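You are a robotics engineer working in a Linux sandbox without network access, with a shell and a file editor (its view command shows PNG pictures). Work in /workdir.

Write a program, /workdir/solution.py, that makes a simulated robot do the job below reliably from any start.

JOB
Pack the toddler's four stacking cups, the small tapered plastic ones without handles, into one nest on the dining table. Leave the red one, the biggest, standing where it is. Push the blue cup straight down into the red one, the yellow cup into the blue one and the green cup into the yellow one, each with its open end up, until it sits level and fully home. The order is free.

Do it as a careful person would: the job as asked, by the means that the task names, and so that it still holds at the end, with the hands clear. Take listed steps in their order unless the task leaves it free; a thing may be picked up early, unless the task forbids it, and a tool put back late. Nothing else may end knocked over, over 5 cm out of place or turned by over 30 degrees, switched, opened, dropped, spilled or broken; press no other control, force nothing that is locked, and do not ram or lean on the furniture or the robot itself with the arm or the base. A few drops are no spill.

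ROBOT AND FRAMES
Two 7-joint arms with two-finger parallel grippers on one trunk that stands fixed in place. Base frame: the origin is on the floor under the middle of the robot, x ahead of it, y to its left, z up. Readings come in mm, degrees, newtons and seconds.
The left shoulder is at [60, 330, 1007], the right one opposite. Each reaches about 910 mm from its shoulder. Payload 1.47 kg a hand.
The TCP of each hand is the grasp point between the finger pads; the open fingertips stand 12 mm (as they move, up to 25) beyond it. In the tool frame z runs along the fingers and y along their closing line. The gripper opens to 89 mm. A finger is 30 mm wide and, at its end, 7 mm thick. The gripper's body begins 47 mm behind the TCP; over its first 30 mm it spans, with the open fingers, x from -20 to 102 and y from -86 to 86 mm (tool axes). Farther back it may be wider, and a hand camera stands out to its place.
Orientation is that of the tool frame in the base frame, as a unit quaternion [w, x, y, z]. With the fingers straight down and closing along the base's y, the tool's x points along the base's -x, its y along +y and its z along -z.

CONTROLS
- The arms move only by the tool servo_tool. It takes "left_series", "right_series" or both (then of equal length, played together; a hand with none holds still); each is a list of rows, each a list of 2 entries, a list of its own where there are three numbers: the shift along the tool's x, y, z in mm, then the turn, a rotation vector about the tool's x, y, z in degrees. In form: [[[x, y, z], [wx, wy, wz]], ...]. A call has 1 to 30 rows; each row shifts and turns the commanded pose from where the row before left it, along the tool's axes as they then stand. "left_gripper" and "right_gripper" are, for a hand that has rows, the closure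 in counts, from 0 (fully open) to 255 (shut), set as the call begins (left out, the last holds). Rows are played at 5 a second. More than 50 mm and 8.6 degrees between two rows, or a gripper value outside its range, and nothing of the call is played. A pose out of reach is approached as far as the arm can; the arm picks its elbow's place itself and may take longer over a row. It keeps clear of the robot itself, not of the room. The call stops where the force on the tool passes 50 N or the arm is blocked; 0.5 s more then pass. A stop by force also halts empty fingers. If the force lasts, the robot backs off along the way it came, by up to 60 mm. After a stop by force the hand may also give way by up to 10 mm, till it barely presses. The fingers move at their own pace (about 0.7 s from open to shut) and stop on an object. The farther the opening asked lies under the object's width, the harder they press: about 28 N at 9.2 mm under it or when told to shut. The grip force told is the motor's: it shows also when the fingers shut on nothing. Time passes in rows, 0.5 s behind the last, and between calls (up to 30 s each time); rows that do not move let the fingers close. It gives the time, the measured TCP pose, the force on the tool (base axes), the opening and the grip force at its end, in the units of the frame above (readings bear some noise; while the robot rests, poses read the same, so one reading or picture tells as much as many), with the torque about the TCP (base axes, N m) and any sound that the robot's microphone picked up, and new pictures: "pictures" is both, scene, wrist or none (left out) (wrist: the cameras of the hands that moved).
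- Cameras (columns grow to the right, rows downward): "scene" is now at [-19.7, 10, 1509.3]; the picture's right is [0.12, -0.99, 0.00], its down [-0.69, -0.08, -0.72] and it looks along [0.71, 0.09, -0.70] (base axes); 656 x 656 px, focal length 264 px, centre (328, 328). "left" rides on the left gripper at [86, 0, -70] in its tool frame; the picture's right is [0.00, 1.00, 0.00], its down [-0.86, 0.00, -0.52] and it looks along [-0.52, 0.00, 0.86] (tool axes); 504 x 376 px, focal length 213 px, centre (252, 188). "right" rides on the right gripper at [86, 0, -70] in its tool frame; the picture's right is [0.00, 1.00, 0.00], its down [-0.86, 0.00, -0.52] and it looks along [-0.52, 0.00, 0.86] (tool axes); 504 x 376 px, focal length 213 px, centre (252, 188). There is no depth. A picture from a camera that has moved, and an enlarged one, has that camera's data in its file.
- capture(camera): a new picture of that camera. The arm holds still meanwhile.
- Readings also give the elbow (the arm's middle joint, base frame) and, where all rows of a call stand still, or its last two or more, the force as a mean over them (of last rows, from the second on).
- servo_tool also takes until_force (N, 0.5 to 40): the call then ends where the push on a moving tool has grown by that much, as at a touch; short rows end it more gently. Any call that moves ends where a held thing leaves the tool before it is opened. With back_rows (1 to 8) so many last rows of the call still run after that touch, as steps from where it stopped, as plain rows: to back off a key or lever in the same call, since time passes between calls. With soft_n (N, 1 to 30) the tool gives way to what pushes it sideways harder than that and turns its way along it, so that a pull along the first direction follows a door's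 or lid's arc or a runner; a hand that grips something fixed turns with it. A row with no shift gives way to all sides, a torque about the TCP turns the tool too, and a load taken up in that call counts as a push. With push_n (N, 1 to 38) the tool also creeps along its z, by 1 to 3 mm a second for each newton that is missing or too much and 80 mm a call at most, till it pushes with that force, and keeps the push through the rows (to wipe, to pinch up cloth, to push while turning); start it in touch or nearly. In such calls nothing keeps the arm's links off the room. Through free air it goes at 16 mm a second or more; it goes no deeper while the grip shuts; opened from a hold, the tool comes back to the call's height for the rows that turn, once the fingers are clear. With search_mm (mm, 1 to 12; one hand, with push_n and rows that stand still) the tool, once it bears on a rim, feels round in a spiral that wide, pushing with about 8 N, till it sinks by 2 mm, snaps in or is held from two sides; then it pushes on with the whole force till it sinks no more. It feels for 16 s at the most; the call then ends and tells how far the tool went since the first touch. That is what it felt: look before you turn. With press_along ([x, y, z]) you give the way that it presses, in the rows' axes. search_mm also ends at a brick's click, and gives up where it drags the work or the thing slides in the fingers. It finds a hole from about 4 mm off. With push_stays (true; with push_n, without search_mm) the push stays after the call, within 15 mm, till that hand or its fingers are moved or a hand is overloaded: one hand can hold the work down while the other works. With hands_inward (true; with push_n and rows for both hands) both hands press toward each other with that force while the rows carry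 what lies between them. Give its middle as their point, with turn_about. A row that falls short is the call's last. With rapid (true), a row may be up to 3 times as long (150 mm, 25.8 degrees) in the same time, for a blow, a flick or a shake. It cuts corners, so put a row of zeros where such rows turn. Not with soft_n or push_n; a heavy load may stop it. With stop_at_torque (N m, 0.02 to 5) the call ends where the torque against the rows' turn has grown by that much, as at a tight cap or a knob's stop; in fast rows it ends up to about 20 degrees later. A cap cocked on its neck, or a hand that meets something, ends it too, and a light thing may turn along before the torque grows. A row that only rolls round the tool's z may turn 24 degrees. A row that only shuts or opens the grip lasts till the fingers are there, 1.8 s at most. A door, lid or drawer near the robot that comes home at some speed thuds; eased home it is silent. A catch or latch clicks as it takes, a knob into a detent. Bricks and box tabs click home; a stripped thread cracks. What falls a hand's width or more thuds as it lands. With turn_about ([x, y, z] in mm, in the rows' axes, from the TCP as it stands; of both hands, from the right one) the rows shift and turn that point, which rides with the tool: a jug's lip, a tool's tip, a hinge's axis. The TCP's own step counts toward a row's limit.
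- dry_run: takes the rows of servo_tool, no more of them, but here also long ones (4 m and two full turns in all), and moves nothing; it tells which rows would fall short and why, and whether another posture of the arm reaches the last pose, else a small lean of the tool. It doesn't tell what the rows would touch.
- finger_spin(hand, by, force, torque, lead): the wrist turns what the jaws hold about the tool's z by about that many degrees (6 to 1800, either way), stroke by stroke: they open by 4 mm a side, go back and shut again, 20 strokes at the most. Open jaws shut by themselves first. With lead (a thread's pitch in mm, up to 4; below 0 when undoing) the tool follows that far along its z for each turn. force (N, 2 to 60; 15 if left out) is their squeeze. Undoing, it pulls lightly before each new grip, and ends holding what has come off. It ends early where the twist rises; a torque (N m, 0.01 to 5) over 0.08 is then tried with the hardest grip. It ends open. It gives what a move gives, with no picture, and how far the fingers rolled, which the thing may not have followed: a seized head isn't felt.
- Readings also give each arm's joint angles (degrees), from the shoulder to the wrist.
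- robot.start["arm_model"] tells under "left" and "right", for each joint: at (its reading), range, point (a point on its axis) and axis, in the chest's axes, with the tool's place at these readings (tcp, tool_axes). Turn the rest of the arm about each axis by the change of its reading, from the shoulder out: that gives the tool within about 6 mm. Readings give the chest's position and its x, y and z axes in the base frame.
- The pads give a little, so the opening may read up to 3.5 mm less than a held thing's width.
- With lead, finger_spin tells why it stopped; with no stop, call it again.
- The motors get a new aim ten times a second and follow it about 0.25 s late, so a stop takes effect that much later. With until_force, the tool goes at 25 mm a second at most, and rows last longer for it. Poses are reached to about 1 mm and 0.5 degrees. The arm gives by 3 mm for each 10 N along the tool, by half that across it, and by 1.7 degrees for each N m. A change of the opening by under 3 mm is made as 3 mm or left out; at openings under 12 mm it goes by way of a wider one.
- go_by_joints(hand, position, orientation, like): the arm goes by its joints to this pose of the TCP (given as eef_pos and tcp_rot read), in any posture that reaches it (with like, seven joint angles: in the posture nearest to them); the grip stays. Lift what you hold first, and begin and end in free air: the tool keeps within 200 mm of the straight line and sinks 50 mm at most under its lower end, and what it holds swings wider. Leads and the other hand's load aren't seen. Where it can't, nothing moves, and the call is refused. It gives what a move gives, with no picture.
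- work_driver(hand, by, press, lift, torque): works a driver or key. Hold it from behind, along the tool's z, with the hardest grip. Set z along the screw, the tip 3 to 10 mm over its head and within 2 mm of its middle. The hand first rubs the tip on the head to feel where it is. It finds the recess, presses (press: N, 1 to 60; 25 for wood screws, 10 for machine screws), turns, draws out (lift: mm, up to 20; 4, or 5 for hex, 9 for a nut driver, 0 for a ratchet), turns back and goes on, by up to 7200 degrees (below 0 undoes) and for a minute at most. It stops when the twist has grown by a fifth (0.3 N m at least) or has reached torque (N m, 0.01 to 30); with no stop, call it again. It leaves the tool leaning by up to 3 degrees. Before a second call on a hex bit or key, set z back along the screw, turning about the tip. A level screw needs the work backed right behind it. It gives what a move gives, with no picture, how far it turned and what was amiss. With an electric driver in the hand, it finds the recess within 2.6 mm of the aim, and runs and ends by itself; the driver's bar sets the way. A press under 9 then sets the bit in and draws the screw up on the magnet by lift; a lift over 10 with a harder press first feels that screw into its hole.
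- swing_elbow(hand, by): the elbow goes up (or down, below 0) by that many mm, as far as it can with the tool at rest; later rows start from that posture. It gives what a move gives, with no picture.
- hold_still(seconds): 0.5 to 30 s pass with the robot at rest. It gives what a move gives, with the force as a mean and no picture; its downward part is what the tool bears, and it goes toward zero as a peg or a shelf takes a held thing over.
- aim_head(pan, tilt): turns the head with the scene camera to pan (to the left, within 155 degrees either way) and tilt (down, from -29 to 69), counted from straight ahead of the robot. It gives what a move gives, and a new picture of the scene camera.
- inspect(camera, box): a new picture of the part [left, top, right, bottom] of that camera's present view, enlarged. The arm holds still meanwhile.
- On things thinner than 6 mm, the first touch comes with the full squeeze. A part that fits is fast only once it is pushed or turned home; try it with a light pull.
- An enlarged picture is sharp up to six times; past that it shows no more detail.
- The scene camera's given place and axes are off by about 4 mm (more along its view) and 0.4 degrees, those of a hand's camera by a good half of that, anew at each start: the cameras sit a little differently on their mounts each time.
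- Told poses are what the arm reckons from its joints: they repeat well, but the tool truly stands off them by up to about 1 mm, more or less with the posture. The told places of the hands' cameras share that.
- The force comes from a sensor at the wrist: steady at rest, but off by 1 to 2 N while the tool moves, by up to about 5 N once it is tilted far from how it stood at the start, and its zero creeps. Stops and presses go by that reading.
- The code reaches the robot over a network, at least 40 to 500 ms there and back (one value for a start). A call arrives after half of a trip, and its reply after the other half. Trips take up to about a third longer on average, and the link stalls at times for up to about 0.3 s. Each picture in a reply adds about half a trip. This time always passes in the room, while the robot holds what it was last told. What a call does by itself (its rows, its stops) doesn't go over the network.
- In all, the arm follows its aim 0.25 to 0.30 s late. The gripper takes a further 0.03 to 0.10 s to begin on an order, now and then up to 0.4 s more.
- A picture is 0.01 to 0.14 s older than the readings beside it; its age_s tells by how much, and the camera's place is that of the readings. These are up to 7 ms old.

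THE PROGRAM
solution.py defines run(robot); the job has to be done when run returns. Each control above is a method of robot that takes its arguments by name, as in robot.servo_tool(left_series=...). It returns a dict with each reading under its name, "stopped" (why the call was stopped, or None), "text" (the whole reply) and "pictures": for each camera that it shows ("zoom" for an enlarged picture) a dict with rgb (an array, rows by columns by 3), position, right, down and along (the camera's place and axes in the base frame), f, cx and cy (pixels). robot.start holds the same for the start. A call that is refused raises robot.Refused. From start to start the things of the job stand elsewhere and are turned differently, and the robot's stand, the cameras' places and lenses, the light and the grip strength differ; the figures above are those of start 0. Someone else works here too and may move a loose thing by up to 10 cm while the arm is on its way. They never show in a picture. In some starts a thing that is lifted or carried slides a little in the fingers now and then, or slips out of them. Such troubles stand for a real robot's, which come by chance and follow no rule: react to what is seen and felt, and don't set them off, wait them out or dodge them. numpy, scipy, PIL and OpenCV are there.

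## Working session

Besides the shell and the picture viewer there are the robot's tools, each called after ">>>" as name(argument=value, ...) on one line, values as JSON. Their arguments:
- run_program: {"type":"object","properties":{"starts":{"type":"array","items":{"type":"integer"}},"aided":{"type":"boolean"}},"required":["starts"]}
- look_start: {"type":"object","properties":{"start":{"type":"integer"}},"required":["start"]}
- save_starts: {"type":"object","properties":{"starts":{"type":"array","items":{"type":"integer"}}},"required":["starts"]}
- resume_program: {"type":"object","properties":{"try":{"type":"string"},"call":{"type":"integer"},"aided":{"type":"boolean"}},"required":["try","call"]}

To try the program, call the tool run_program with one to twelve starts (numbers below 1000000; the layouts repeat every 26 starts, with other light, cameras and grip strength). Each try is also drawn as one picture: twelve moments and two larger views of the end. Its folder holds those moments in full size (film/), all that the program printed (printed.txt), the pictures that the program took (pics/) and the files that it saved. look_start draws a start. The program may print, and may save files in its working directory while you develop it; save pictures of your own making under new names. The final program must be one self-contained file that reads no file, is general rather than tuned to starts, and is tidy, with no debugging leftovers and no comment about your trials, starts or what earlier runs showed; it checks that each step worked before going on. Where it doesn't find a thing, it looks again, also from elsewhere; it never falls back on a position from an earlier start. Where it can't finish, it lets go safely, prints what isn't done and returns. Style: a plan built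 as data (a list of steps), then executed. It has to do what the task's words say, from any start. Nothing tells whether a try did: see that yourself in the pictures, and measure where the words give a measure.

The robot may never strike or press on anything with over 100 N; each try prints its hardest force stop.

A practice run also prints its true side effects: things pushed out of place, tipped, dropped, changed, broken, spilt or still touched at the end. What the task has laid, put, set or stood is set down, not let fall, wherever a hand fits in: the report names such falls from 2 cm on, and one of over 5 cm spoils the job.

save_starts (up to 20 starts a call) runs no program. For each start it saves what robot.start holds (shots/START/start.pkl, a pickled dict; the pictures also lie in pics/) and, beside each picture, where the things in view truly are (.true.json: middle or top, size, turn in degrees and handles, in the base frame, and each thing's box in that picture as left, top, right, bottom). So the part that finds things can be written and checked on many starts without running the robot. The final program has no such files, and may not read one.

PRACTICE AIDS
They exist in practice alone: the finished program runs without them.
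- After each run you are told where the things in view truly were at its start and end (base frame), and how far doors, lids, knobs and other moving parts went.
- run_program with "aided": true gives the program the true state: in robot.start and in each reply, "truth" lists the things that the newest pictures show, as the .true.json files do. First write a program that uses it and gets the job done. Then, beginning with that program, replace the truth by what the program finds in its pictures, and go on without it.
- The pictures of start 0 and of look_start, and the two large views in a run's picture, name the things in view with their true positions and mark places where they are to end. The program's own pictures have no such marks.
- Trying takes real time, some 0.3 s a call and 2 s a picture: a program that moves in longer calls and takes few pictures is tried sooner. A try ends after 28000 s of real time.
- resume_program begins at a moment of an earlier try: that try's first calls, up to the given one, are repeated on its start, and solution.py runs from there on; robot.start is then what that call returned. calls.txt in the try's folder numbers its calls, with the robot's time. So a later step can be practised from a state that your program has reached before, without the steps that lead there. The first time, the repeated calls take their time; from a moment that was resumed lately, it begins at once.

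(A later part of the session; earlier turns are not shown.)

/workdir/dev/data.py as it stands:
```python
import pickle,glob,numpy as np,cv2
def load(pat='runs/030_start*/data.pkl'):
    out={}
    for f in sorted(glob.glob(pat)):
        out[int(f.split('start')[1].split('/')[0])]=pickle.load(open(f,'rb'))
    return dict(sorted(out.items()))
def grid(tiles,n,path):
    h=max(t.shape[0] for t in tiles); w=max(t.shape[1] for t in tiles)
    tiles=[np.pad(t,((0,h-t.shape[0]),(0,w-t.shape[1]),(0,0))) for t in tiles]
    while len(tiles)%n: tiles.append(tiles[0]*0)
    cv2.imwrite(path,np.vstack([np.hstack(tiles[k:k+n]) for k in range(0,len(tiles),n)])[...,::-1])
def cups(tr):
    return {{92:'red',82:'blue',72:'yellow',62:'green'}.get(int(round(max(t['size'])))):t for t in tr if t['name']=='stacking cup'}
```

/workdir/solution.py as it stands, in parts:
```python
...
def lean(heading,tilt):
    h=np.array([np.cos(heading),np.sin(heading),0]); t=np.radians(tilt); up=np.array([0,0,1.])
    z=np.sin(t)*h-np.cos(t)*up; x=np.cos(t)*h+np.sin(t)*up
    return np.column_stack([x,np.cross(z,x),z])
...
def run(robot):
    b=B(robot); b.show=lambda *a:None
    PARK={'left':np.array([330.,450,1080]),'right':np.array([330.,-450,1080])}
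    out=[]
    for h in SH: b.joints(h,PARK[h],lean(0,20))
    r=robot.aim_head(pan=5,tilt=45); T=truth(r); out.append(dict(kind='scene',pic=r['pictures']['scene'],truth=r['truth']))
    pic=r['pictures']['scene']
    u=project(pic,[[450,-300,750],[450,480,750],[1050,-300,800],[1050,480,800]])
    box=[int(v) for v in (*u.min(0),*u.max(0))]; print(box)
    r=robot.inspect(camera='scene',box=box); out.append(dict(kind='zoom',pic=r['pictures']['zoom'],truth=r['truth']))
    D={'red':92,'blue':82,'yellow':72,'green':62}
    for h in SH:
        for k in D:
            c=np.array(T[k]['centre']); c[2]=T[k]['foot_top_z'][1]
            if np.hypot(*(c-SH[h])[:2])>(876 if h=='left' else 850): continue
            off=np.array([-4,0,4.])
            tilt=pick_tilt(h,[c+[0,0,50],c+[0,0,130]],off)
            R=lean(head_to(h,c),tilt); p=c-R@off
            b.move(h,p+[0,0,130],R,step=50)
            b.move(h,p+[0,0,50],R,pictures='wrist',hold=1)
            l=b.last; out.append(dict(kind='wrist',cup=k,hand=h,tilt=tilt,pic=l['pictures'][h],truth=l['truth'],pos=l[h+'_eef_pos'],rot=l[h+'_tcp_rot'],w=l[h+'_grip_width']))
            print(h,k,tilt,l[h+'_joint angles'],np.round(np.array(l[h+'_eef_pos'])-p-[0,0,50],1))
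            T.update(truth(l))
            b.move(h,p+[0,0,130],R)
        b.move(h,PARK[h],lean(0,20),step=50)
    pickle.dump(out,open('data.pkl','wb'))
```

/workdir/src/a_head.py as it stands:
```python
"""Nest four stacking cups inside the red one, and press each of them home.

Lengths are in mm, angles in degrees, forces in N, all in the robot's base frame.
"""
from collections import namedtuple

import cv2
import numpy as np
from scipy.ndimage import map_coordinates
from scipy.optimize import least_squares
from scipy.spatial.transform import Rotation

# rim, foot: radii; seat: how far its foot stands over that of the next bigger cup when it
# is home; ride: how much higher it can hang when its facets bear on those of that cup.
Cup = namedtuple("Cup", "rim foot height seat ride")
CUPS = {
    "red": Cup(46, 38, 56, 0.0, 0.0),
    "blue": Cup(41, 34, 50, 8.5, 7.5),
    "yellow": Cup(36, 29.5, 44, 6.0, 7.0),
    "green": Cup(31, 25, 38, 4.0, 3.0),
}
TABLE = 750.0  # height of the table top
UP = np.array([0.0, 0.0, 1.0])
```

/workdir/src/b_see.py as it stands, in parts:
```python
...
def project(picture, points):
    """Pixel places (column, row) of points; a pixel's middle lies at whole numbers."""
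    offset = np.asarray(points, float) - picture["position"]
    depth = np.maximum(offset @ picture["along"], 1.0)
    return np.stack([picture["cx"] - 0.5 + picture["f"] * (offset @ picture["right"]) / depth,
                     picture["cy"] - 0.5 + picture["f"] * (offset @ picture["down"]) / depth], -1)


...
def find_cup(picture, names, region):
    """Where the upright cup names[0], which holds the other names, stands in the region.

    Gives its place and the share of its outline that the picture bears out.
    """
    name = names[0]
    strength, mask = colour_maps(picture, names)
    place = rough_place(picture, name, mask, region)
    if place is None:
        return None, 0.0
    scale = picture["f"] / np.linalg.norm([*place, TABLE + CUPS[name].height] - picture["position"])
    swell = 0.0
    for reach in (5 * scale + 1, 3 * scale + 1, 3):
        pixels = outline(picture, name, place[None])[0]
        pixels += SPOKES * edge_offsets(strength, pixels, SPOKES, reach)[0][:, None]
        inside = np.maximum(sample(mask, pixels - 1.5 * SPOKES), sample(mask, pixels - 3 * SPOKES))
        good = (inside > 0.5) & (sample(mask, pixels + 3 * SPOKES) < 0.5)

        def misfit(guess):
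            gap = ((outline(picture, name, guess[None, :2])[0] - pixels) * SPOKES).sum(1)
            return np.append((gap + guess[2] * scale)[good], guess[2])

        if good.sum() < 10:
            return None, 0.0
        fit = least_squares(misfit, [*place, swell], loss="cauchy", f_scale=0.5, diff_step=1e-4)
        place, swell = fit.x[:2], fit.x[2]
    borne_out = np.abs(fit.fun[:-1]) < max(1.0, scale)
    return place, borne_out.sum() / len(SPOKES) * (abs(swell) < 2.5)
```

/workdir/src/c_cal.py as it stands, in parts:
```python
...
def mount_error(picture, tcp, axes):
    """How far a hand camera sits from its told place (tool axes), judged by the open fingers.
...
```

```bash
cd /workdir && cat > src/d_arm.py <<'E'


# ---------------------------------------------------------------------------- the arms

SHOULDERS = {"left": np.array([60.0, 330.0, 1007.0]), "right": np.array([60.0, -330.0, 1007.0])}
PARKS = {"left": [330.0, 450.0, 1080.0], "right": [330.0, -450.0, 1080.0]}
PARK_JOINTS = [-10.0, 5.0, 20.0, 120.0, -5.0, 45.0, 5.0]
OPEN = 88.7  # the gripper's widest opening
TRAVEL = TABLE + 130  # TCP height at which the fingers and a held cup clear the other cups
STILL = [[0.0, 0.0, 0.0], [0.0, 0.0, 0.0]]


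class Trouble(Exception):
    """Something didn't go as planned."""


def distance(a, b):
    """The level distance between two points."""
    return float(np.hypot(a[0] - b[0], a[1] - b[1]))


def tool_axes(heading, tilt):
    """Fingers down, leaning by tilt toward the heading, and closing across the heading."""
    return Rotation.from_euler("ZYZ", [heading, 180 - tilt, 180], degrees=True).as_matrix()


def fingertip(opening, x=-15.0):
    """A point between the fingers' ends, in the tool frame; x = -15 is lowest as they lean."""
    return np.array([x, 0.0, np.sqrt(55 ** 2 - (opening / 2 - 8.9) ** 2) - 30])


def hand_points(opening):
    """Points on the outside of the fingers and the gripper's body, in the tool frame."""
    half, end = opening / 2, fingertip(opening)[2]
    sections = [(half + 7, end), (half + 10, end - 20), (half + 26, end - 40), (half + 42, -47)]
    fingers = [(x, side * y, z) for y, z in sections for x in (-17, 17) for side in (1, -1)]
    return np.array(fingers + [(-20, y, z) for y in range(-80, 81, 40) for z in (-47, -77)])


def in_reach(hand, tcp, axes):
    """Whether the arm's wrist gets to where this pose needs it, with a little to spare."""
    wrist = tcp - 247 * axes[:, 2] - SHOULDERS[hand]
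    along = wrist @ axes[:, 2]
    return np.hypot(along, np.linalg.norm(wrist - along * axes[:, 2]) - 76) < 634


class Arm:
    """One arm. It keeps track of its commanded pose (aim, axes) and checks every move."""

    def __init__(self, robot, hand):
        self.robot, self.hand = robot, hand
        self.mount_errors = []
        self.height_error = 0.0
        self.parked = False
        self.read(robot.start)
        self.aim, self.axes = self.tcp, self.told_axes

    def read(self, reply):
        self.tcp = np.array(reply[f"{self.hand}_eef_pos"], float)
        self.told_axes = Rotation.from_quat(np.roll(reply[f"{self.hand}_tcp_rot"], -1)).as_matrix()
        self.force = np.array(reply[f"{self.hand}_ft_force"], float)
        self.opening = reply[f"{self.hand}_grip_width"]
        self.squeeze = reply[f"{self.hand}_grasp_force"]
        self.reply = reply

    def rows_to(self, aim, axes, step):
        turn = Rotation.from_matrix(self.axes.T @ axes).as_rotvec()
        count = int(max(1, np.ceil(np.linalg.norm(aim - self.aim) / step),
                        np.ceil(np.degrees(np.linalg.norm(turn)) / 8)))
        shift = self.axes.T @ (aim - self.aim) / count
        return [[Rotation.from_rotvec(-k * turn / count).apply(shift).tolist(),
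                 np.degrees(turn / count).tolist()] for k in range(count)]

    def move(self, aim, axes=None, opening=None, step=45, rest=0, give=8, **options):
        """Go straight to a pose and rest there for some rows; True if a touch ended the move."""
        aim, axes = np.array(aim, float), self.axes if axes is None else axes
        if aim[2] + (axes @ fingertip(self.opening))[2] < TABLE - give:
            raise Trouble(f"the {self.hand} hand would meet the table")
        if opening is not None:
            options[f"{self.hand}_gripper"] = int(np.clip(round((OPEN - opening) / 0.349), 0, 255))
        rows = self.rows_to(aim, axes, step) + [STILL] * rest
        self.parked = False
        self.read(self.robot.servo_tool(**{f"{self.hand}_series": rows}, **options))
        stopped = self.reply["stopped"]
        if stopped and "as much as was asked" in stopped:
            self.aim = self.tcp
            return True
        if stopped or "out of reach" in self.reply["text"] or np.linalg.norm(self.tcp - aim) > give:
            self.aim, self.axes = self.tcp, self.told_axes
            raise Trouble(f"the {self.hand} arm didn't arrive: {stopped or 'it fell short'}")
        self.aim, self.axes = aim, axes
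        return False

    def set_fingers(self, opening):
        self.move(self.aim, opening=opening, rest=3)

    def lower(self, height, gently=False):
        """Go straight down to a height or to a touch; True if it touched."""
        step, force = (2, 2) if gently else (10, 4)
        return self.move([*self.aim[:2], height], step=step, until_force=force)

    def rise(self, height=TRAVEL):
        if self.aim[2] < height - 1:
            self.move([*self.aim[:2], height])

    def press(self, push):
        """From a touch, press straight down with this force, yielding sideways, and ease off."""
        start = self.aim
        self.move(start + 2 * UP, rest=2)
        unloaded, load = self.force, np.zeros(3)
        try:
            while load[2] < push - 1:
                if start[2] - self.aim[2] > 45 or start[2] - self.tcp[2] > 15:
                    raise Trouble("the cup gave way under the push")
                deeper = np.clip((push - load[2]) / 3, 1, 4)
                self.move(self.aim + [*(0.3 * load[:2]), -deeper], rest=1, give=50)
                load = self.force - unloaded
        finally:
            self.move(start + 4 * UP, step=5, give=50)

    def picture(self):
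        """The picture of the last move, with the camera's place corrected."""
        picture = dict(self.reply["pictures"][self.hand])
        if self.opening > OPEN - 1 and self.squeeze < 3 and len(self.mount_errors) < 5:
            error = mount_error(picture, self.tcp, self.told_axes)
            self.mount_errors += [] if error is None else [error]
        if self.mount_errors:
            picture["position"] = picture["position"] + self.told_axes @ np.median(self.mount_errors, 0)
        return picture

    def park(self):
        """Go up and back beside the trunk, out of the head camera's view of the table."""
        if self.parked:
            return
        self.rise()
        aim, axes = np.array(PARKS[self.hand]), tool_axes(0, 20)
        if self.tcp[2] < TRAVEL + 60:
            self.move((self.aim + aim) / 2, give=20)
        self.read(self.robot.go_by_joints(
            hand=self.hand, position=aim.tolist(), like=PARK_JOINTS,
            orientation=np.roll(Rotation.from_matrix(axes).as_quat(), 1).tolist()))
        if self.reply["stopped"] or np.linalg.norm(self.tcp - aim) > 8:
            self.aim, self.axes = self.tcp, self.told_axes
            raise Trouble(f"the {self.hand} arm didn't get out of the way")
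        self.aim, self.axes, self.parked = aim, axes, True
E
cat > src/e_job.py <<'E'


# ---------------------------------------------------------------------------- the job

FIELD = ((400, -400), (1050, 550))  # the part of the table where cups may stand
HEAD_VIEWS = [(5, 45), (20, 38), (-12, 52)]  # pan, tilt
LOOKOUTS = [("left", (660, 230, 980)), ("right", (660, -70, 980))]
FLOOR = 4.0  # thickness of a cup's floor
FACET = 22.5  # the cups' facets repeat after this turn
PUSH = 36.0

Stance = namedtuple("Stance", "hand tilt headings")


def wrap(turn):
    return (turn + FACET / 2) % FACET - FACET / 2


def rim_height(name):
    return TABLE + CUPS[name].height


def grip_pose(name, place, foot, axes):
    """Where the TCP is when it holds a cup by the rim, with the cup's foot at that height."""
    rim = np.array([*place, foot + CUPS[name].height])
    return rim - axes @ (fingertip(2 * CUPS[name].rim, -4) - 8 * UP)


class Job:
    """What is known about the cups, and the steps that pack them."""

    def __init__(self, robot):
        self.robot = robot
        self.arms = {hand: Arm(robot, hand) for hand in SHOULDERS}
        self.arm = self.arms["left"]
        self.nests = {name: [name] for name in CUPS}  # each standing cup, with those in it
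        self.places = {}  # of the standing cups
        self.gauged_by = {}  # the hand that felt a cup while it was empty
        self.set_heading = {}  # the hand's heading when it last let go of a cup
        self.seats = {}  # for each cup that is home, how far its foot is over the outer one's
        self.held = None
        self.overview = None

    # ---- finding

    def nest_of(self, name):
        return next(outer for outer, names in self.nests.items() if name in names)

    def sight(self, picture, outer, region):
        """Note where the picture shows this nest; False if it doesn't."""
        place, quality = find_cup(picture, self.nests[outer], region)
        if quality < 0.6:
            return False
        self.places[outer] = place
        return True

    def head_picture(self, pan, tilt):
        whole = self.robot.aim_head(pan=pan, tilt=tilt)["pictures"]["scene"]
        corners = project(whole, [(x, y, TABLE + 25) for x in (450, 1050) for y in (-300, 480)])
        corners = np.clip(corners, 0, whole["rgb"].shape[1::-1])
        box = [int(edge) for edge in (*corners.min(0), *corners.max(0))]
        self.overview = self.robot.inspect(camera="scene", box=box)["pictures"]["zoom"]
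        return self.overview

    def views(self):
        """Pictures of the table: from the head, then from each hand."""
        for pan, tilt in HEAD_VIEWS:
            yield self.head_picture(pan, tilt)
        for hand, lookout in LOOKOUTS:
            self.use(hand).move(lookout, tool_axes(0, 35), OPEN, rest=1, pictures="wrist")
            yield self.arm.picture()

    def survey(self):
        """Find every standing cup."""
        for arm in self.arms.values():
            arm.park()
        self.places = {}
        for picture in self.views():
            missing = [outer for outer in self.nests
                       if outer not in self.places and not self.sight(picture, outer, FIELD)]
            if not missing:
                return
        raise Trouble(f"no upright {' or '.join(missing)} cup in sight")

    def look(self, outer):
        """Find a nest in the hand's last picture, and its neighbours too; how far it moved."""
        picture, before = self.arm.picture(), self.places[outer]
        for other, place in self.places.items():
            near = 140 if other == outer else 30
            if other != self.held and distance(place, before) < 200:
                if not self.sight(picture, other, (place - near, place + near)) and other == outer:
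                    return None
        return distance(before, self.places[outer])

    # ---- reaching

    def use(self, hand):
        """Make this hand the working one, with the other out of the way."""
        if hand != self.arm.hand:
            self.arm.park()
            self.arm = self.arms[hand]
        return self.arm

    def crowding(self, tcp, axes, opening):
        """How far the hand comes inside a margin round the cups other than the one under it."""
        points = tcp + hand_points(opening) @ axes.T
        return max([0.0] + [
            np.minimum(CUPS[name].rim + 10 - np.hypot(*(points[:, :2] - place).T),
                       rim_height(name) + 12 - points[:, 2]).max()
            for name, place in self.places.items()
            if name != self.held and distance(place, tcp) > 30])

    def stance(self, sites, opening, tilts=range(10, 67, 2), prefer=None, only=None, swing=0):
        """The best hand and tilt, and a heading for each site (a TCP position); None if none."""
        choices = []
        for hand in [only] if only else SHOULDERS:
            for tilt in tilts:
                best = [self.heading(hand, tilt, np.array(site), opening, swing) for site in sites]
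                if None not in best:
                    cost = tilt + sum(cost for cost, _ in best)
                    cost -= 15 * (hand == prefer) + 3 * (hand == self.arm.hand)
                    choices.append((cost, Stance(hand, tilt, [heading for _, heading in best])))
        return min(choices)[1] if choices else None

    def heading(self, hand, tilt, site, opening, swing):
        """The cost and value of the best heading at a site; None if it is out of reach."""
        outward = np.degrees(np.arctan2(*(site - SHOULDERS[hand])[1::-1]))
        choices = []
        for aside in (0, 12, -12, 25, -25, 40, -40):
            if all(in_reach(hand, np.array([*site[:2], z]), tool_axes(outward + aside + turn, tilt))
                   for z in (site[2], TRAVEL) for turn in {-swing, swing}):
                crowding = self.crowding(site, tool_axes(outward + aside, tilt), opening)
                choices.append((2 * crowding + 0.1 * abs(aside), outward + aside))
            if not choices or min(choices)[0] < 1:
                break
        if choices:
            cost, heading = min(choices)
            return cost + 0.02 * distance(site, SHOULDERS[hand]), heading
        return None

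    def approach(self, outer, choose):
        """Hover over a nest, in the stance that choose() gives, till it is seen to stay put."""
        stance, chosen_for = None, None
        for _ in range(8):
            place = self.places[outer]
            if stance is None or distance(place, chosen_for) > 8:
                stance, chosen_for = choose(), place
                if stance is None:
                    raise Trouble(f"the {outer} cup is out of reach")
            arm = self.use(stance.hand)
            close = distance(arm.aim, place) < 40
            if not close:
                arm.rise()
            arm.move([*place, rim_height(outer) + 55 if close else TRAVEL],
                     tool_axes(stance.headings[0], stance.tilt), OPEN, rest=2, pictures="wrist")
            moved = self.look(outer)
            if moved is None:
                raise Trouble(f"the {outer} cup isn't where it was")
            if close and moved < 3:
                return stance
        raise Trouble(f"the {outer} cup keeps moving")

    # ---- carrying

    def check_hold(self):
        width = 2 * CUPS[self.held].rim
        if self.arm.squeeze < 5 or not width - 8 < self.arm.opening < width + 3:
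            name, self.held = self.held, None
            raise Trouble(f"the {name} cup isn't in the fingers")

    def pick(self, name, goal):
        """Lift a cup by its rim, in a stance that also serves at the place goal() gives."""
        width, height = 2 * CUPS[name].rim, rim_height(name)
        opening = min(width + 14, OPEN)
        stance = self.approach(name, lambda: self.stance(
            [(*self.places[name], height), (*goal(), height + 10)], opening))
        arm = self.arm
        grip = grip_pose(name, self.places[name], TABLE, arm.axes)
        arm.move(grip + 30 * UP, opening=opening, rest=1)
        if arm.lower(grip[2]):
            raise Trouble(f"the fingers met something at the {name} cup")
        arm.set_fingers(width - 9)
        self.held = name
        self.check_hold()
        arm.rise()
        self.check_hold()
        return stance

    def carry(self, aim, axes, **options):
        self.arm.move(aim, axes, **options)
        self.check_hold()

    def let_go(self):
        name, self.held = self.held, None
        self.arm.move(self.arm.aim + 0.5 * UP, opening=2 * CUPS[name].rim + 6.7, rest=3)

    def set_down(self, place, axes):
        """Stand the held cup on the table."""
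        name, arm = self.held, self.arm
        grip = grip_pose(name, place, TABLE, axes)
        self.carry([*grip[:2], TRAVEL], axes)
        self.carry(grip + 65 * UP, axes)
        if arm.lower(grip[2] + 8) or not arm.lower(grip[2] - 6, gently=True):
            raise Trouble(f"no bare table under the {name} cup")
        self.let_go()
        self.places[name] = np.array(place)
        arm.rise()

    def free_spot(self):
        """The best bare spot on the table that both hands can work at upright."""
        spots = np.mgrid[610:661:10.0, -80:81:10.0].reshape(2, -1).T
        others = np.array([place for name, place in self.places.items() if name != "blue"])
        room = np.linalg.norm(spots[:, None] - others, axis=2).min(1)
        return spots[(np.minimum(room, 160) - 0.05 * np.abs(spots[:, 1])).argmax()]

    def bring_near(self, name):
        """Move a cup to where the hands can reach down into it, unless it stands there."""
        if name not in self.nests or all(len(self.nests[name]) == 3 or 0 for _ in [0]) and "green" in self.seats:
            return
        others = [place for other, place in self.places.items() if other != name]
        place = self.places[name]
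        if self.floor_stance(place, 10) and all(
                self.stance([(*place, rim_height(name)), (*other, rim_height(name))], OPEN, range(10, 57, 4))
                for other in others):
            return
        spot = self.free_spot()
        stance = self.pick(name, lambda: spot)
        self.set_down(spot, tool_axes(stance.headings[1], stance.tilt))

    def put_into(self, name, outer):
        """Lower a cup into the next bigger one till the fingers meet that one's rim."""
        if name not in self.nests:
            return
        nest = self.nest_of(outer)
        stance = self.pick(name, lambda: self.places[nest])
        arm, heading = self.arm, stance.headings[1]
        axes = tool_axes(heading, stance.tilt)
        back = np.array([np.cos(np.radians(heading)), np.sin(np.radians(heading))]) * (75 + stance.tilt)
        for _ in range(5):
            self.carry([*(self.places[nest] - back), TRAVEL + 10], axes, rest=2, pictures="wrist")
            moved = self.look(nest)
            if moved is None:
                raise Trouble(f"the {nest} cup isn't where it was")
            if moved < 3:
                break
        grip = grip_pose(name, self.places[nest], TABLE, axes)
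        if not in_reach(arm.hand, np.array([*grip[:2], TRAVEL - 20]), axes):
            raise Trouble(f"the {nest} cup was moved out of reach")
        self.carry([*grip[:2], TRAVEL], axes)
        on_rim = rim_height(nest) - (axes @ fingertip(arm.opening))[2]
        if arm.lower(on_rim + 5):
            raise Trouble(f"the {name} cup didn't go into the {outer} one")
        self.check_hold()
        if not arm.lower(on_rim - 5, gently=True):
            raise Trouble(f"the {outer} cup wasn't there to take the {name} one")
        self.let_go()
        self.nests[nest] += self.nests.pop(name)
        del self.places[name]
        self.set_heading[name] = heading
        arm.rise(rim_height(nest) + 55)

    # ---- seating

    def floor_stance(self, place, most_tilt, prefer=None):
        return self.stance([(*place, TABLE + 30)], 0, range(0, most_tilt + 1, 2), prefer)

    def feel(self, name, lowest, highest):
        """Rest the fingertips on a cup; how far over the table its foot is.

        They reach down to its floor; in the red cup, which may stand far off, they take its rim.
        """
        nest, cup = self.nest_of(name), CUPS[name]
        prefer = self.gauged_by.get(nest)
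        if nest == "red":
            opening, level = 2 * cup.rim - 12, TABLE + cup.height
            stance = self.approach(nest, lambda: self.stance(
                [(*self.places[nest], level + 5)], opening, prefer=prefer))
            point = fingertip(opening)
        else:
            opening, level = 0, TABLE + FLOOR
            stance = self.approach(nest, lambda: self.floor_stance(self.places[nest], 20, prefer))
            point = fingertip(opening, -0.3 * stance.tilt)
        arm = self.arm
        level += arm.height_error - (arm.axes @ fingertip(opening))[2]
        over = self.places[nest] - (arm.axes @ point)[:2]
        arm.move([*over, arm.aim[2]], opening=opening, rest=3)
        if arm.lower(level + highest + 3) or not arm.lower(level + lowest - 4, gently=True):
            raise Trouble(f"the {name} cup wasn't felt where it should be")
        return arm.tcp[2] - level

    def gauge(self, name):
        """Feel an empty cup, to know exactly at what height the hand meets it."""
        if self.nests.get(name) == [name]:
            self.arm.height_error += self.feel(name, -3, 3)
            self.gauged_by[name] = self.arm.hand
            self.arm.rise(rim_height(name) + 55)

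    def twist(self, name, turn):
        """Take a cup by what sticks out of the outer one, turn it and set it back."""
        nest, width = self.nest_of(name), 2 * CUPS[name].rim
        stance = self.approach(nest, lambda: self.stance(
            [(*self.places[nest], rim_height(nest) + 12)], OPEN, range(20, 67, 2),
            self.gauged_by.get(nest), swing=17))
        arm, middle = self.arm, stance.headings[0] - turn / 2
        heading = middle + wrap(self.set_heading[name] - middle)
        over_rim = np.array([*self.places[nest], rim_height(nest) + arm.height_error + 0.7])
        before, after = tool_axes(heading, stance.tilt), tool_axes(heading + turn, stance.tilt)
        grip, release = (over_rim - axes @ fingertip(width - 3) for axes in (before, after))
        arm.move(grip + 20 * UP, before, width + 6.7, rest=2)
        if not arm.lower(grip[2], gently=True):
            arm.set_fingers(width - 9)
            if arm.squeeze > 5:
                arm.move(grip + 9 * UP, rest=7)
                arm.move(release + 9 * UP, after)
                arm.lower(release[2], gently=True)
                self.set_heading[name] = heading + turn
            arm.set_fingers(width + 6.7)
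        arm.rise(rim_height(nest) + 55)

    def push_home(self, name, outer):
        """Press a cup home; while it rides on the outer one's facets, turn it first."""
        if name in self.seats:
            return
        cup, nest = CUPS[name], self.nest_of(name)
        base = 0.0 if outer == nest else self.seats[outer]
        twists = np.arange(-FACET / 2, FACET / 2, 0.25)  # away from where the facets match
        expected = cup.seat + cup.ride * (1 - (1 - 2 * np.abs(twists) / FACET) ** 2)
        belief = np.ones(len(twists))
        for _ in range(10):
            seat = self.feel(name, base + cup.seat, base + cup.seat + cup.ride) - base
            print("seat", name, round(seat, 1))
            if seat < cup.seat + cup.slack:
                self.arm.press(PUSH)
                touched = self.arm.tcp[2]
                self.arm.rise(rim_height(nest) + 55)
                seat = self.feel(name, base + cup.seat, base + seat) - base
                print("pressed", name, round(seat, 1))
            self.arm.rise(rim_height(nest) + 55)
            if seat < cup.seat + cup.slack:
                self.seats[name] = seat
                return
            belief *= np.exp(-0.5 * ((expected - min(seat, expected.max())) / 0.8) ** 2) + 1e-3
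            turn = -twists[gaussian_filter1d(belief, 6, mode="wrap").argmax()]
            print("turn", turn)
            self.twist(name, turn)
            belief = gaussian_filter1d(np.roll(belief, round(turn / 0.25)), 6, mode="wrap")
        raise Trouble(f"the {name} cup won't go home")

    def recover(self):
        """Put back what the hand holds, open it and raise it."""
        arm = self.arm
        if self.held:
            arm.rise()
            self.set_down(self.places[self.held], arm.axes)
        arm.rise()


Step = namedtuple("Step", "action cups")
PLAN = [
    Step(Job.survey, ()),
    Step(Job.bring_near, ("blue",)),
    Step(Job.gauge, ("blue",)),
    Step(Job.put_into, ("yellow", "blue")),
    Step(Job.push_home, ("yellow", "blue")),
    Step(Job.put_into, ("green", "yellow")),
    Step(Job.push_home, ("green", "yellow")),
    Step(Job.gauge, ("red",)),
    Step(Job.put_into, ("blue", "red")),
    Step(Job.push_home, ("blue", "red")),
    Step(Job.survey, ()),
]


def run(robot):
    job = Job(robot)
    for _ in range(3):
        try:
            for step in PLAN:
                step.action(job, *step.cups)
            print("The four cups are nested and pressed home.")
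            return
        except Trouble as trouble:
            print(f"Trouble: {trouble}.")
            job.recover()
    print("Not done")
E
python3 - <<'E'
import re
s=open('/workdir/src/a_head.py').read()
s=s.replace("from scipy.ndimage import map_coordinates","from scipy.ndimage import gaussian_filter1d, map_coordinates")
s=s.replace('"rim foot height seat ride"','"rim foot height seat ride slack"')
s=s.replace("56, 0.0, 0.0)","56, 0.0, 0.0, 0.0)").replace("8.5, 7.5)","8.5, 7.5, 1.7)").replace("6.0, 7.0)","6.0, 7.0, 2.2)").replace("4.0, 3.0)","4.0, 3.0, 5.0)")
open('/workdir/src/a_head.py','w').write(s)
s=open('/workdir/src/b_see.py').read()
s=s.replace("(abs(swell) < 2.5)","(abs(swell) < max(2.5, 1 / scale))")
open('/workdir/src/b_see.py','w').write(s)
s=open('/workdir/src/e_job.py').read()
s=s.replace("""if name not in self.nests or all(len(self.nests[name]) == 3 or 0 for _ in [0]) and "green" in self.seats:""","""if name not in self.nests:""")
s=s.replace("""            self.arm.height_error += self.feel(name, -3, 3)
""","""            error = self.feel(name, -3, 3)
            self.arm.height_error += error
""")
s=s.replace("                touched = self.arm.tcp[2]\n","")
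open('/workdir/src/e_job.py','w').write(s)
E
cat > dev/debug.py <<'E'


# ======== DEBUG WRAPPER
import sys as _sys, traceback as _tb, time as _time
class _Proxy:
    def __init__(s, r): s._r=r; s.start=r.start; s.Refused=r.Refused; s.n=0
    def __getattr__(s, k):
        f=getattr(s._r,k)
        def call(**a):
            s.n+=1
            st=[x.name for x in _tb.extract_stack()[:-1] if x.name not in('<module>','run','_run','call','<lambda>','main','<listcomp>')]
            rep=f(**a)
            h=a.get('hand') or ('left' if 'left_series' in a else 'right' if 'right_series' in a else None)
            o=f"{s.n} {k[:5]} {'.'.join(st[-4:])}"
            if h:
                o+=f" {h[0]} t{rep['time_s']} {rep[h+'_eef_pos']} F{rep[h+'_ft_force']} w{rep[h+'_grip_width']} g{rep[h+'_grasp_force']}"
                if k=='go_by_joints': o+=f" J{rep[h+'_joint angles']}"
                if rep['stopped']: o+=' TOUCH' if 'as much as was asked' in rep['stopped'] else ' STOP '+rep['stopped']
                ex=[x for x in rep['text'].split('\n') if x.strip() and not x.startswith(('left_','right_','time_s','chest','head','right joints allow','left joints allow')) and 'as much as was asked' not in x]
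                if ex: o+=' '+str(ex)[:400]
            print(o)
            if rep.get('truth'):
                T={{92:'red',82:'blue',72:'yellow',62:'green'}.get(int(round(max(t['size'])))):t for t in rep['truth'] if t['name']=='stacking cup'}
                print('     TRUE',' '.join(f"{str(n)[0]}{[int(v) for v in t['centre']]}y{int(t['yaw'])}"+(f"T{t['tilt']}" if t['tilt'] else '') for n,t in T.items()))
            return rep
        return call
_run=run
_find=find_cup
def find_cup(picture,names,region):
    p,q=_find(picture,names,region); print('     see',names,None if p is None else p.round(1),round(q,2)); return p,q
_stance=Job.stance
def run(robot):
    _run(_Proxy(robot))
E
cat > dev/build.sh <<'E'
cd /workdir; cat src/*.py > solution.py; if [ "$1" != final ]; then cat dev/debug.py >> solution.py; fi; python3 -m py_compile solution.py
E
sh dev/build.sh && python3 - <<'E'
import pickle,time,numpy as np
exec(open('/workdir/solution.py').read())
class R: start=pickle.load(open('/workdir/shots/0/start.pkl','rb'))
j=Job(R)
j.places={k:np.array(v) for k,v in {'red': [601.0, 9.0], 'blue': [859.0, -69.0], 'yellow': [880.0, 218.0], 'green': [770.0, 201.0]}.items()}
t=time.time(); print(j.stance([(880,218,794),(630,0,800)],86),time.time()-t)
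for d in range(560,800,20): print(d,j.floor_stance((60+d*.8,330-d*.6),20))
E
```

```text
Stance(hand='left', tilt=32, headings=[np.float64(-7.777637890129327), np.float64(-18.068582821862446)]) 0.0383150577545166
560 Stance(hand='left', tilt=0, headings=[np.float64(-36.86989764584402)])
580 Stance(hand='right', tilt=0, headings=[np.float64(33.91743053697035)])
600 Stance(hand='right', tilt=0, headings=[np.float64(32.005383208083494)])
620 Stance(hand='right', tilt=0, headings=[np.float64(42.141385552075334)])
640 Stance(hand='right', tilt=0, headings=[np.float64(68.3274422007385)])
660 Stance(hand='right', tilt=0, headings=[np.float64(66.56505117707799)])
680 Stance(hand='left', tilt=0, headings=[np.float64(-36.86989764584402)])
700 Stance(hand='right', tilt=0, headings=[np.float64(23.19859051364819)])
720 Stance(hand='right', tilt=0, headings=[np.float64(21.595310448967687)])
740 Stance(hand='right', tilt=0, headings=[np.float64(20.045249425421)])
760 Stance(hand='right', tilt=0, headings=[np.float64(18.547958103422662)])
780 Stance(hand='right', tilt=0, headings=[np.float64(17.102728969052375)])
```

>>> run_program(starts=[0], aided=true)

```text
start 0: the program ran to its end; ended at 148 s after 68 calls; force stops 0; side effects: none; picture: runs/031_start0/film.png
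truly, at the start (base frame, mm): stacking cup middle [603.0, -15.0, 775.0], turned -28.0 degrees; stacking cup middle [784.0, -85.0, 778.0], turned -2.0 degrees; stacking cup middle [886.0, 173.0, 772.0], turned 150.0 degrees; stacking cup middle [734.0, 30.0, 769.0], turned -2.0 degrees
truly, at the end (base frame, mm): stacking cup middle [604.0, -16.0, 775.0], turned -27.0 degrees; stacking cup middle [784.0, -85.0, 778.0], turned -2.0 degrees; stacking cup middle [604.0, -16.0, 784.0], turned 136.0 degrees; stacking cup middle [734.0, 30.0, 769.0], turned -2.0 degrees; mug middle [962.0, -204.0, 798.0], turned -50.0 degrees
truly, parts that move: lunch box lid turns from 0 (shut) to 130 (open) degrees: -0 at the start, -0 to -0 on the way, -0 at the end
ain._run_code.survey.park l t127.2 [329.8, 450.0, 1080.3] F[0.0, 0.4, -0.7] w88.7 g0.1 J[-30.0, -52.1, -1.2, 144.8, 10.1, 69.9, -33.0]
     TRUE b[604, -15, 775]y-27 r[784, -85, 778]y-2 y[604, -15, 784]y136 g[734, 30, 769]y-2
59 aim_h _run_code.survey.views.head_picture
     TRUE b[604, -15, 775]y-27 r[784, -85, 778]y-2 y[604, -15, 784]y136 g[734, 30, 769]y-2
60 inspe _run_code.survey.views.head_picture
     TRUE b[604, -15, 775]y-27 r[784, -85, 778]y-2 y[604, -15, 784]y136 g[734, 30, 769]y-2
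     see ['red'] [787.  -84.6] 1.0
     see ['blue', 'yellow'] [605.3 -14.8] 0.67
     see ['green'] [736.8  30.6] 1.0
61 servo push_home.feel.approach.move l t133.8 [605.4, -15.0, 879.3] F[0.0, 0.1, -0.1] w88.7 g0.1
     TRUE b[604, -15, 775]y-27 r[784, -85, 778]y-2 y[604, -15, 784]y136 g[734, 30, 769]y-2
     see ['red'] None 0.0
     see ['blue', 'yellow'] [604.1 -15.4] 0.77
     see ['green'] [732.3  29.5] 0.75
62 servo push_home.feel.approach.move l t135.6 [604.0, -14.8, 854.7] F[0.0, -0.3, 0.0] w88.7 g0.0
     TRUE b[604, -15, 775]y-27 r[784, -85, 778]y-2 y[604, -15, 784]y136 g[734, 30, 769]y-2
     see ['red'] None 0.0
     see ['blue', 'yellow'] [603.7 -15. ] 0.81
     see ['green'] [732.9  29.4] 0.38
63 servo _run_code.push_home.feel.move l t138.2 [604.1, -15.0, 855.0] F[-0.1, -0.3, -0.2] w0.0 g22.7
     TRUE b[604, -15, 775]y-27 r[784, -85, 778]y-2 y[604, -15, 784]y136 g[734, 30, 769]y-2
64 servo push_home.feel.lower.move l t141.6 [603.5, -15.2, 793.5] F[0.0, -0.4, -0.1] w0.0 g22.5
     TRUE b[604, -15, 775]y-27 r[784, -85, 778]y-2 y[604, -15, 784]y136 g[734, 30, 769]y-2
65 servo push_home.feel.lower.move l t143.4 [603.7, -15.2, 790.0] F[-0.3, 0.0, 0.3] w0.0 g23.0 TOUCH
     TRUE b[604, -16, 775]y-27 r[784, -85, 778]y-2 y[604, -16, 784]y136 g[734, 30, 769]y-2
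seat yellow 12.2
66 servo _run_code.push_home.rise.move l t144.8 [603.3, -14.9, 854.6] F[0.0, 0.1, -0.9] w0.0 g22.4
     TRUE b[604, -16, 775]y-27 r[784, -85, 778]y-2 y[604, -16, 784]y136 g[734, 30, 769]y-2
turn 8.25
67 servo push_home.twist.approach.move l t146.8 [603.9, -14.3, 854.9] F[-0.3, -0.5, -0.6] w88.7 g0.1
     TRUE b[604, -16, 775]y-27 r[784, -85, 778]y-2 y[604, -16, 784]y136 g[734, 30, 769]y-2
     see ['red'] None 0.0
     see ['blue', 'yellow'] None 0.0
Trouble: the blue cup isn't where it was.
68 servo _run_code.recover.rise.move l t148.2 [603.8, -14.4, 880.2] F[-0.4, 0.5, -0.1] w88.7 g0.1
     TRUE b[604, -16, 775]y-27 r[784, -85, 778]y-2 y[604, -16, 784]y136 g[734, 30, 769]y-2
Not done
```

```bash
cd /workdir && cat runs/031_start0/printed.txt | grep -v TRUE | cut -c1-200 | head -120; ls runs/031_start0/pics | tail -8
```

```text
1 go_by _run_module_as_main._run_code.survey.park l t3.0 [330.2, 449.9, 1080.3] F[0.2, 0.0, -0.1] w88.7 g0.0 J[-29.9, -51.7, -1.1, 144.6, 9.9, 70.1, -32.7]
2 go_by _run_module_as_main._run_code.survey.park r t6.4 [329.6, -450.1, 1080.4] F[-0.3, -0.5, -0.9] w88.7 g0.0 J[-30.1, -51.8, -0.9, 144.5, 9.8, 70.3, -32.5]
3 aim_h _run_code.survey.views.head_picture
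4 inspe _run_code.survey.views.head_picture
     see ['red'] [786.9 -84.6] 1.0
     see ['blue'] [605.5 -14.4] 1.0
     see ['yellow'] [890.5 173.8] 1.0
     see ['green'] [736.8  30.7] 1.0
5 servo gauge.feel.approach.move l t13.0 [604.9, -14.7, 879.3] F[0.1, -0.2, -0.1] w88.7 g0.1
     see ['red'] None 0.0
     see ['blue'] [602.7 -14.9] 1.0
     see ['green'] [732.5  29.6] 0.75
6 servo gauge.feel.approach.move l t14.9 [602.1, -14.4, 854.2] F[-0.1, 0.0, 0.1] w88.7 g0.0
     see ['red'] None 0.0
     see ['blue'] [603. -15.] 1.0
     see ['green'] [732.6  29.4] 0.44
7 servo _run_code.gauge.feel.move l t17.6 [603.0, -15.2, 854.4] F[-0.5, 0.2, 0.3] w0.0 g18.3
8 servo gauge.feel.lower.move l t21.3 [602.5, -14.8, 783.9] F[0.0, -0.1, 0.1] w0.0 g18.8
9 servo gauge.feel.lower.move l t23.4 [602.7, -14.8, 777.8] F[0.0, -0.6, 0.2] w0.0 g21.5 TOUCH
10 servo _run_code.gauge.rise.move l t24.7 [601.9, -15.1, 855.3] F[-0.1, 0.0, -0.6] w0.0 g19.1
11 servo pick.approach.rise.move l t26.0 [602.9, -14.7, 879.7] F[-0.5, 0.0, 0.0] w0.0 g19.1
12 servo put_into.pick.approach.move l t28.9 [890.3, 173.5, 880.0] F[0.3, 0.1, -1.2] w88.7 g0.0
     see ['yellow'] [885.7 172.7] 1.0
13 servo put_into.pick.approach.move l t30.8 [885.7, 172.1, 849.2] F[0.1, 0.2, -0.7] w88.7 g0.0
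     see ['yellow'] [885.6 173. ] 1.0
14 servo _run_code.put_into.pick.move l t32.4 [882.6, 173.1, 834.3] F[0.1, 0.0, -0.7] w88.7 g0.0
15 servo put_into.pick.lower.move l t34.6 [882.6, 173.4, 803.8] F[0.1, 0.0, -0.6] w88.7 g0.1
16 servo put_into.pick.set_fingers.move l t36.8 [882.6, 173.5, 804.2] F[0.4, 0.1, -0.4] w67.7 g18.4
17 servo put_into.pick.rise.move l t38.4 [882.5, 173.0, 879.6] F[0.1, 0.3, -1.0] w67.7 g18.2
18 servo _run_code.put_into.carry.move l t41.7 [506.2, 47.0, 890.5] F[0.0, -0.1, -0.6] w67.7 g17.9
     see ['red'] None 0.0
     see ['blue'] [601.9 -14.1] 1.0
     see ['green'] [731.5  30.9] 1.0
19 servo _run_code.put_into.carry.move l t43.6 [598.9, -13.1, 879.4] F[-0.2, -0.1, -0.7] w67.7 g18.2
20 servo _run_code.put_into.lower.move l t46.6 [599.6, -12.8, 829.1] F[-0.4, -0.5, -1.0] w67.7 g18.4
21 servo _run_code.put_into.lower.move l t48.6 [599.7, -13.4, 823.8] F[0.0, -0.1, 0.4] w67.7 g18.4 TOUCH
22 servo _run_code.put_into.let_go.move l t50.6 [599.6, -12.2, 824.5] F[-0.3, 0.0, -0.4] w79.2 g0.0
23 servo _run_code.put_into.rise.move l t51.8 [598.8, -13.0, 854.5] F[0.5, -0.6, -0.5] w79.2 g0.0
24 servo push_home.feel.approach.move l t54.3 [601.4, -13.5, 854.7] F[0.0, 0.0, 0.1] w88.7 g0.1
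     see ['red'] None 0.0
     see ['blue', 'yellow'] [602.9 -15.5] 0.85
     see ['green'] [733.   29.5] 0.33
25 servo _run_code.push_home.feel.move l t56.5 [602.8, -14.5, 855.2] F[0.0, -0.3, -0.2] w0.0 g22.9
26 servo push_home.feel.lower.move l t59.9 [601.9, -14.8, 794.4] F[0.0, 0.0, 0.1] w0.0 g22.4
27 servo push_home.feel.lower.move l t61.7 [602.4, -15.5, 790.4] F[-0.2, 0.2, 0.5] w0.0 g22.9 TOUCH
seat yellow 12.6
28 servo _run_code.push_home.rise.move l t63.3 [602.1, -14.4, 855.0] F[0.4, 0.4, 0.3] w0.0 g23.4
turn 10.25
29 servo push_home.twist.approach.move l t65.2 [602.8, -14.2, 855.1] F[-0.3, -0.2, 0.3] w88.7 g0.0
     see ['red'] None 0.0
     see ['blue', 'yellow'] None 0.0
Trouble: the blue cup isn't where it was.
30 servo _run_code.recover.rise.move l t66.7 [603.2, -14.3, 879.7] F[-0.1, 0.4, -0.2] w88.7 g0.0
31 servo _run_code.survey.park.move l t69.1 [466.4, 217.8, 980.3] F[-0.3, 0.2, -0.2] w88.7 g0.0
32 go_by _run_module_as_main._run_code.survey.park l t71.8 [330.8, 449.3, 1080.1] F[0.0, 0.1, -0.4] w88.7 g0.0 J[-30.0, -51.7, -0.9, 144.6, 10.1, 70.0, -32.9]
33 aim_h _run_code.survey.views.head_picture
34 inspe _run_code.survey.views.head_picture
     see ['red'] [786.9 -84.6] 1.0
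     see ['blue', 'yellow'] [605.5 -15.3] 0.71
     see ['green'] [736.8  30.7] 1.0
35 servo push_home.feel.approach.move l t79.2 [606.1, -15.0, 879.3] F[0.2, -0.2, 0.1] w88.7 g0.2
     see ['red'] None 0.0
     see ['blue', 'yellow'] [603.2 -15.8] 0.77
     see ['green'] [732.4  29.7] 0.83
36 servo push_home.feel.approach.move l t81.1 [603.2, -15.3, 854.6] F[-0.1, 0.0, 0.2] w88.7 g0.0
     see ['red'] None 0.0
     see ['blue', 'yellow'] [602.7 -15.5] 0.83
     see ['green'] [732.4  29.6] 0.38
37 servo _run_code.push_home.feel.move l t83.8 [603.2, -15.3, 854.8] F[-0.1, -0.3, 0.1] w0.0 g20.2
38 servo push_home.feel.lower.move l t87.2 [603.0, -15.4, 794.0] F[0.2, -0.2, 0.0] w0.0 g20.0
39 servo push_home.feel.lower.move l t89.0 [603.1, -15.8, 790.4] F[0.5, 0.0, 0.5] w0.0 g20.0 TOUCH
seat yellow 12.6
40 servo _run_code.push_home.rise.move l t90.4 [602.4, -14.9, 854.2] F[0.1, -0.1, -0.6] w0.0 g19.4
turn 10.25
41 servo push_home.twist.approach.move l t92.4 [602.4, -15.0, 855.0] F[-0.1, -0.3, -0.4] w88.7 g0.1
     see ['red'] None 0.0
     see ['blue', 'yellow'] [603.9 -16.2] 0.75
     see ['green'] [731.8  29.5] 1.0
42 servo _run_code.push_home.twist.move l t94.3 [609.8, -19.5, 842.6] F[-0.1, -0.1, -0.4] w78.9 g0.0
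43 servo push_home.twist.lower.move l t97.3 [610.3, -19.7, 822.1] F[-0.2, -0.1, -0.4] w78.9 g0.0
44 servo push_home.twist.set_fingers.move l t99.3 [610.4, -20.0, 822.9] F[-0.5, -0.1, 1.7] w66.5 g18.1
45 servo _run_code.push_home.twist.move l t101.8 [609.7, -19.6, 831.2] F[-0.1, -0.2, -0.4] w66.5 g18.2
46 servo _run_code.push_home.twist.move l t103.2 [610.3, -18.4, 832.1] F[-0.2, -0.2, -0.6] w66.5 g18.6
47 servo push_home.twist.lower.move l t105.3 [610.8, -18.3, 822.9] F[0.0, -0.3, 0.6] w66.5 g18.3
48 servo push_home.twist.set_fingers.move l t107.2 [610.8, -18.2, 822.9] F[-0.2, -0.2, -0.4] w78.4 g0.0
49 servo push_home.twist.rise.move l t108.4 [610.3, -17.9, 854.2] F[-0.2, -0.2, -0.3] w78.4 g0.1
50 servo push_home.feel.approach.move l t110.4 [603.9, -16.0, 854.5] F[0.1, 0.2, 0.0] w88.4 g0.0
     see ['red'] None 0.0
     see ['blue', 'yellow'] [603.5 -14.9] 0.83
     see ['green'] [732.7  29.3] 0.4
51 servo _run_code.push_home.feel.move l t112.5 [603.5, -14.1, 854.7] F[0.2, 0.1, -0.1] w0.0 g22.6
52 servo push_home.feel.lower.move l t115.9 [603.1, -14.3, 793.7] F[0.1, 0.0, 0.0] w0.0 g22.8
53 servo push_home.feel.lower.move l t117.8 [603.9, -14.6, 790.1] F[-0.2, -0.1, 0.3] w0.0 g22.8 TOUCH
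seat yellow 12.3
54 servo _run_code.push_home.rise.move l t119.3 [603.2, -14.6, 855.5] F[0.2, -0.4, -0.1] w0.0 g22.9
turn 6.5
55 servo push_home.twist.approach.move l t121.3 [603.3, -14.1, 855.1] F[-0.2, -0.2, -0.3] w88.7 g0.0
     see ['red'] None 0.0
     see ['blue', 'yellow'] None 0.0
Trouble: the blue cup isn't where it was.
56 servo _run_code.recover.rise.move l t122.9 [602.4, -14.5, 879.9] F[0.0, -0.1, 0.1] w88.7 g0.1
57 servo _run_code.survey.park.move l t125.2 [465.9, 218.2, 980.4] F[-0.2, -0.1, -0.4] w88.7 g0.0
58 go_by _run_module_as_main._run_code.survey.park l t127.2 [329.8, 450.0, 1080.3] F[0.0, 0.4, -0.7] w88.7 g0.1 J[-30.0, -52.1, -1.2, 144.8, 10.1, 69.9, -33.0]
59 aim_h _run_code.survey.views.head_picture
60 inspe _run_code.survey.views.head_picture
     see ['red'] [787.  -84.6] 1.0
     see ['blue', 'yellow'] [605.3 -14.8] 0.67
     see ['green'] [736.8  30.6] 1.0
61 servo push_home.feel.approach.move l t133.8 [605.4, -15.0, 879.3] F[0.0, 0.1, -0.1] w88.7 g0.1
     see ['red'] None 0.0
     see ['blue', 'yellow'] [604.1 -15.4] 0.77
     see ['green'] [732.3  29.5] 0.75
62 servo push_home.feel.approach.move l t135.6 [604.0, -14.8, 854.7] F[0.0, -0.3, 0.0] w88.7 g0.0
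     see ['red'] None 0.0
     see ['blue', 'yellow'] [603.7 -15. ] 0.81
     see ['green'] [732.9  29.4] 0.38
63 servo _run_code.push_home.feel.move l t138.2 [604.1, -15.0, 855.0] F[-0.1, -0.3, -0.2] w0.0 g22.7
64 servo push_home.feel.lower.move l t141.6 [603.5, -15.2, 793.5] F[0.0, -0.4, -0.1] w0.0 g22.5
65 servo push_home.feel.lower.move l t143.4 [603.7, -15.2, 790.0] F[-0.3, 0.0, 0.3] w0.0 g23.0 TOUCH
seat yellow 12.2
079_zoom.json
079_zoom.png
080_left.json
080_left.png
081_left.json
081_left.png
088_left.json
088_left.png
```

```bash
cd /workdir && ls runs/031_start0/pics/*.png | tr '\n' ' '; python3 - <<'E'
import sys,glob,cv2; sys.path.insert(0,'dev')
from data import grid
fs=sorted(glob.glob('runs/031_start0/pics/*left.png'))
t=[cv2.imread(f)[...,::-1].copy() for f in fs[4:10]]
grid(t,3,'dev/v.png')
E
cat runs/031_start0/pics/088_left.json; grep TRUE runs/031_start0/printed.txt | sed -n 40,56p
```

```text
runs/031_start0/pics/000_left.png runs/031_start0/pics/000_right.png runs/031_start0/pics/000_scene.png runs/031_start0/pics/004_scene.png runs/031_start0/pics/005_zoom.png runs/031_start0/pics/006_left.png runs/031_start0/pics/008_left.png runs/031_start0/pics/015_left.png runs/031_start0/pics/017_left.png runs/031_start0/pics/023_left.png runs/031_start0/pics/031_left.png runs/031_start0/pics/038_left.png runs/031_start0/pics/044_scene.png runs/031_start0/pics/045_zoom.png runs/031_start0/pics/046_left.png runs/031_start0/pics/048_left.png runs/031_start0/pics/054_left.png runs/031_start0/pics/066_left.png runs/031_start0/pics/073_left.png runs/031_start0/pics/078_scene.png runs/031_start0/pics/079_zoom.png runs/031_start0/pics/080_left.png runs/031_start0/pics/081_left.png runs/031_start0/pics/088_left.png {"position": [651.8, -44.6, 949.8], "right": [-0.5345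, -0.8452, 0.0017], "down": [-0.8282, 0.5241, 0.1982], "along": [-0.1685, 0.1045, -0.9802], "f": 212.8, "cx": 252.0, "cy": 188.0, "age_s": 0.08}     TRUE b[603, -16, 775]y-28 r[784, -85, 778]y-2 y[603, -16, 784]y125 g[734, 30, 769]y-2
     TRUE b[603, -16, 775]y-28 r[784, -85, 778]y-2 y[603, -16, 784]y125 g[734, 30, 769]y-2
     TRUE b[603, -16, 775]y-28 r[784, -85, 778]y-2 y[603, -16, 784]y125 g[734, 30, 769]y-2
     TRUE b[603, -16, 775]y-28 r[784, -85, 778]y-2 y[603, -16, 784]y125 g[734, 30, 769]y-2
     TRUE b[604, -16, 775]y-27 r[784, -85, 778]y-2 y[604, -16, 784]y126 g[734, 30, 769]y-2
     TRUE b[603, -15, 775]y-27 r[784, -85, 778]y-2 y[603, -15, 792]y126 g[734, 30, 769]y-2
     TRUE b[603, -15, 775]y-27 r[784, -85, 778]y-2 y[603, -16, 793]y136 g[734, 30, 769]y-2
     TRUE b[603, -15, 775]y-27 r[784, -85, 778]y-2 y[603, -16, 784]y136 g[734, 30, 769]y-2
     TRUE b[603, -15, 775]y-27 r[784, -85, 778]y-2 y[603, -15, 784]y136 g[734, 30, 769]y-2
     TRUE b[603, -15, 775]y-27 r[784, -85, 778]y-2 y[603, -15, 784]y136 g[734, 30, 769]y-2
     TRUE b[603, -15, 775]y-27 r[784, -85, 778]y-2 y[603, -15, 784]y136 g[734, 30, 769]y-2
     TRUE b[603, -15, 775]y-27 r[784, -85, 778]y-2 y[603, -15, 784]y136 g[734, 30, 769]y-2
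     TRUE b[603, -15, 775]y-27 r[784, -85, 778]y-2 y[603, -15, 784]y136 g[734, 30, 769]y-2
     TRUE b[604, -15, 775]y-27 r[784, -85, 778]y-2 y[604, -15, 784]y136 g[734, 30, 769]y-2
     TRUE b[604, -15, 775]y-27 r[784, -85, 778]y-2 y[604, -15, 784]y136 g[734, 30, 769]y-2
     TRUE b[604, -15, 775]y-27 r[784, -85, 778]y-2 y[604, -15, 784]y136 g[734, 30, 769]y-2
     TRUE b[604, -15, 775]y-27 r[784, -85, 778]y-2 y[604, -15, 784]y136 g[734, 30, 769]y-2
```

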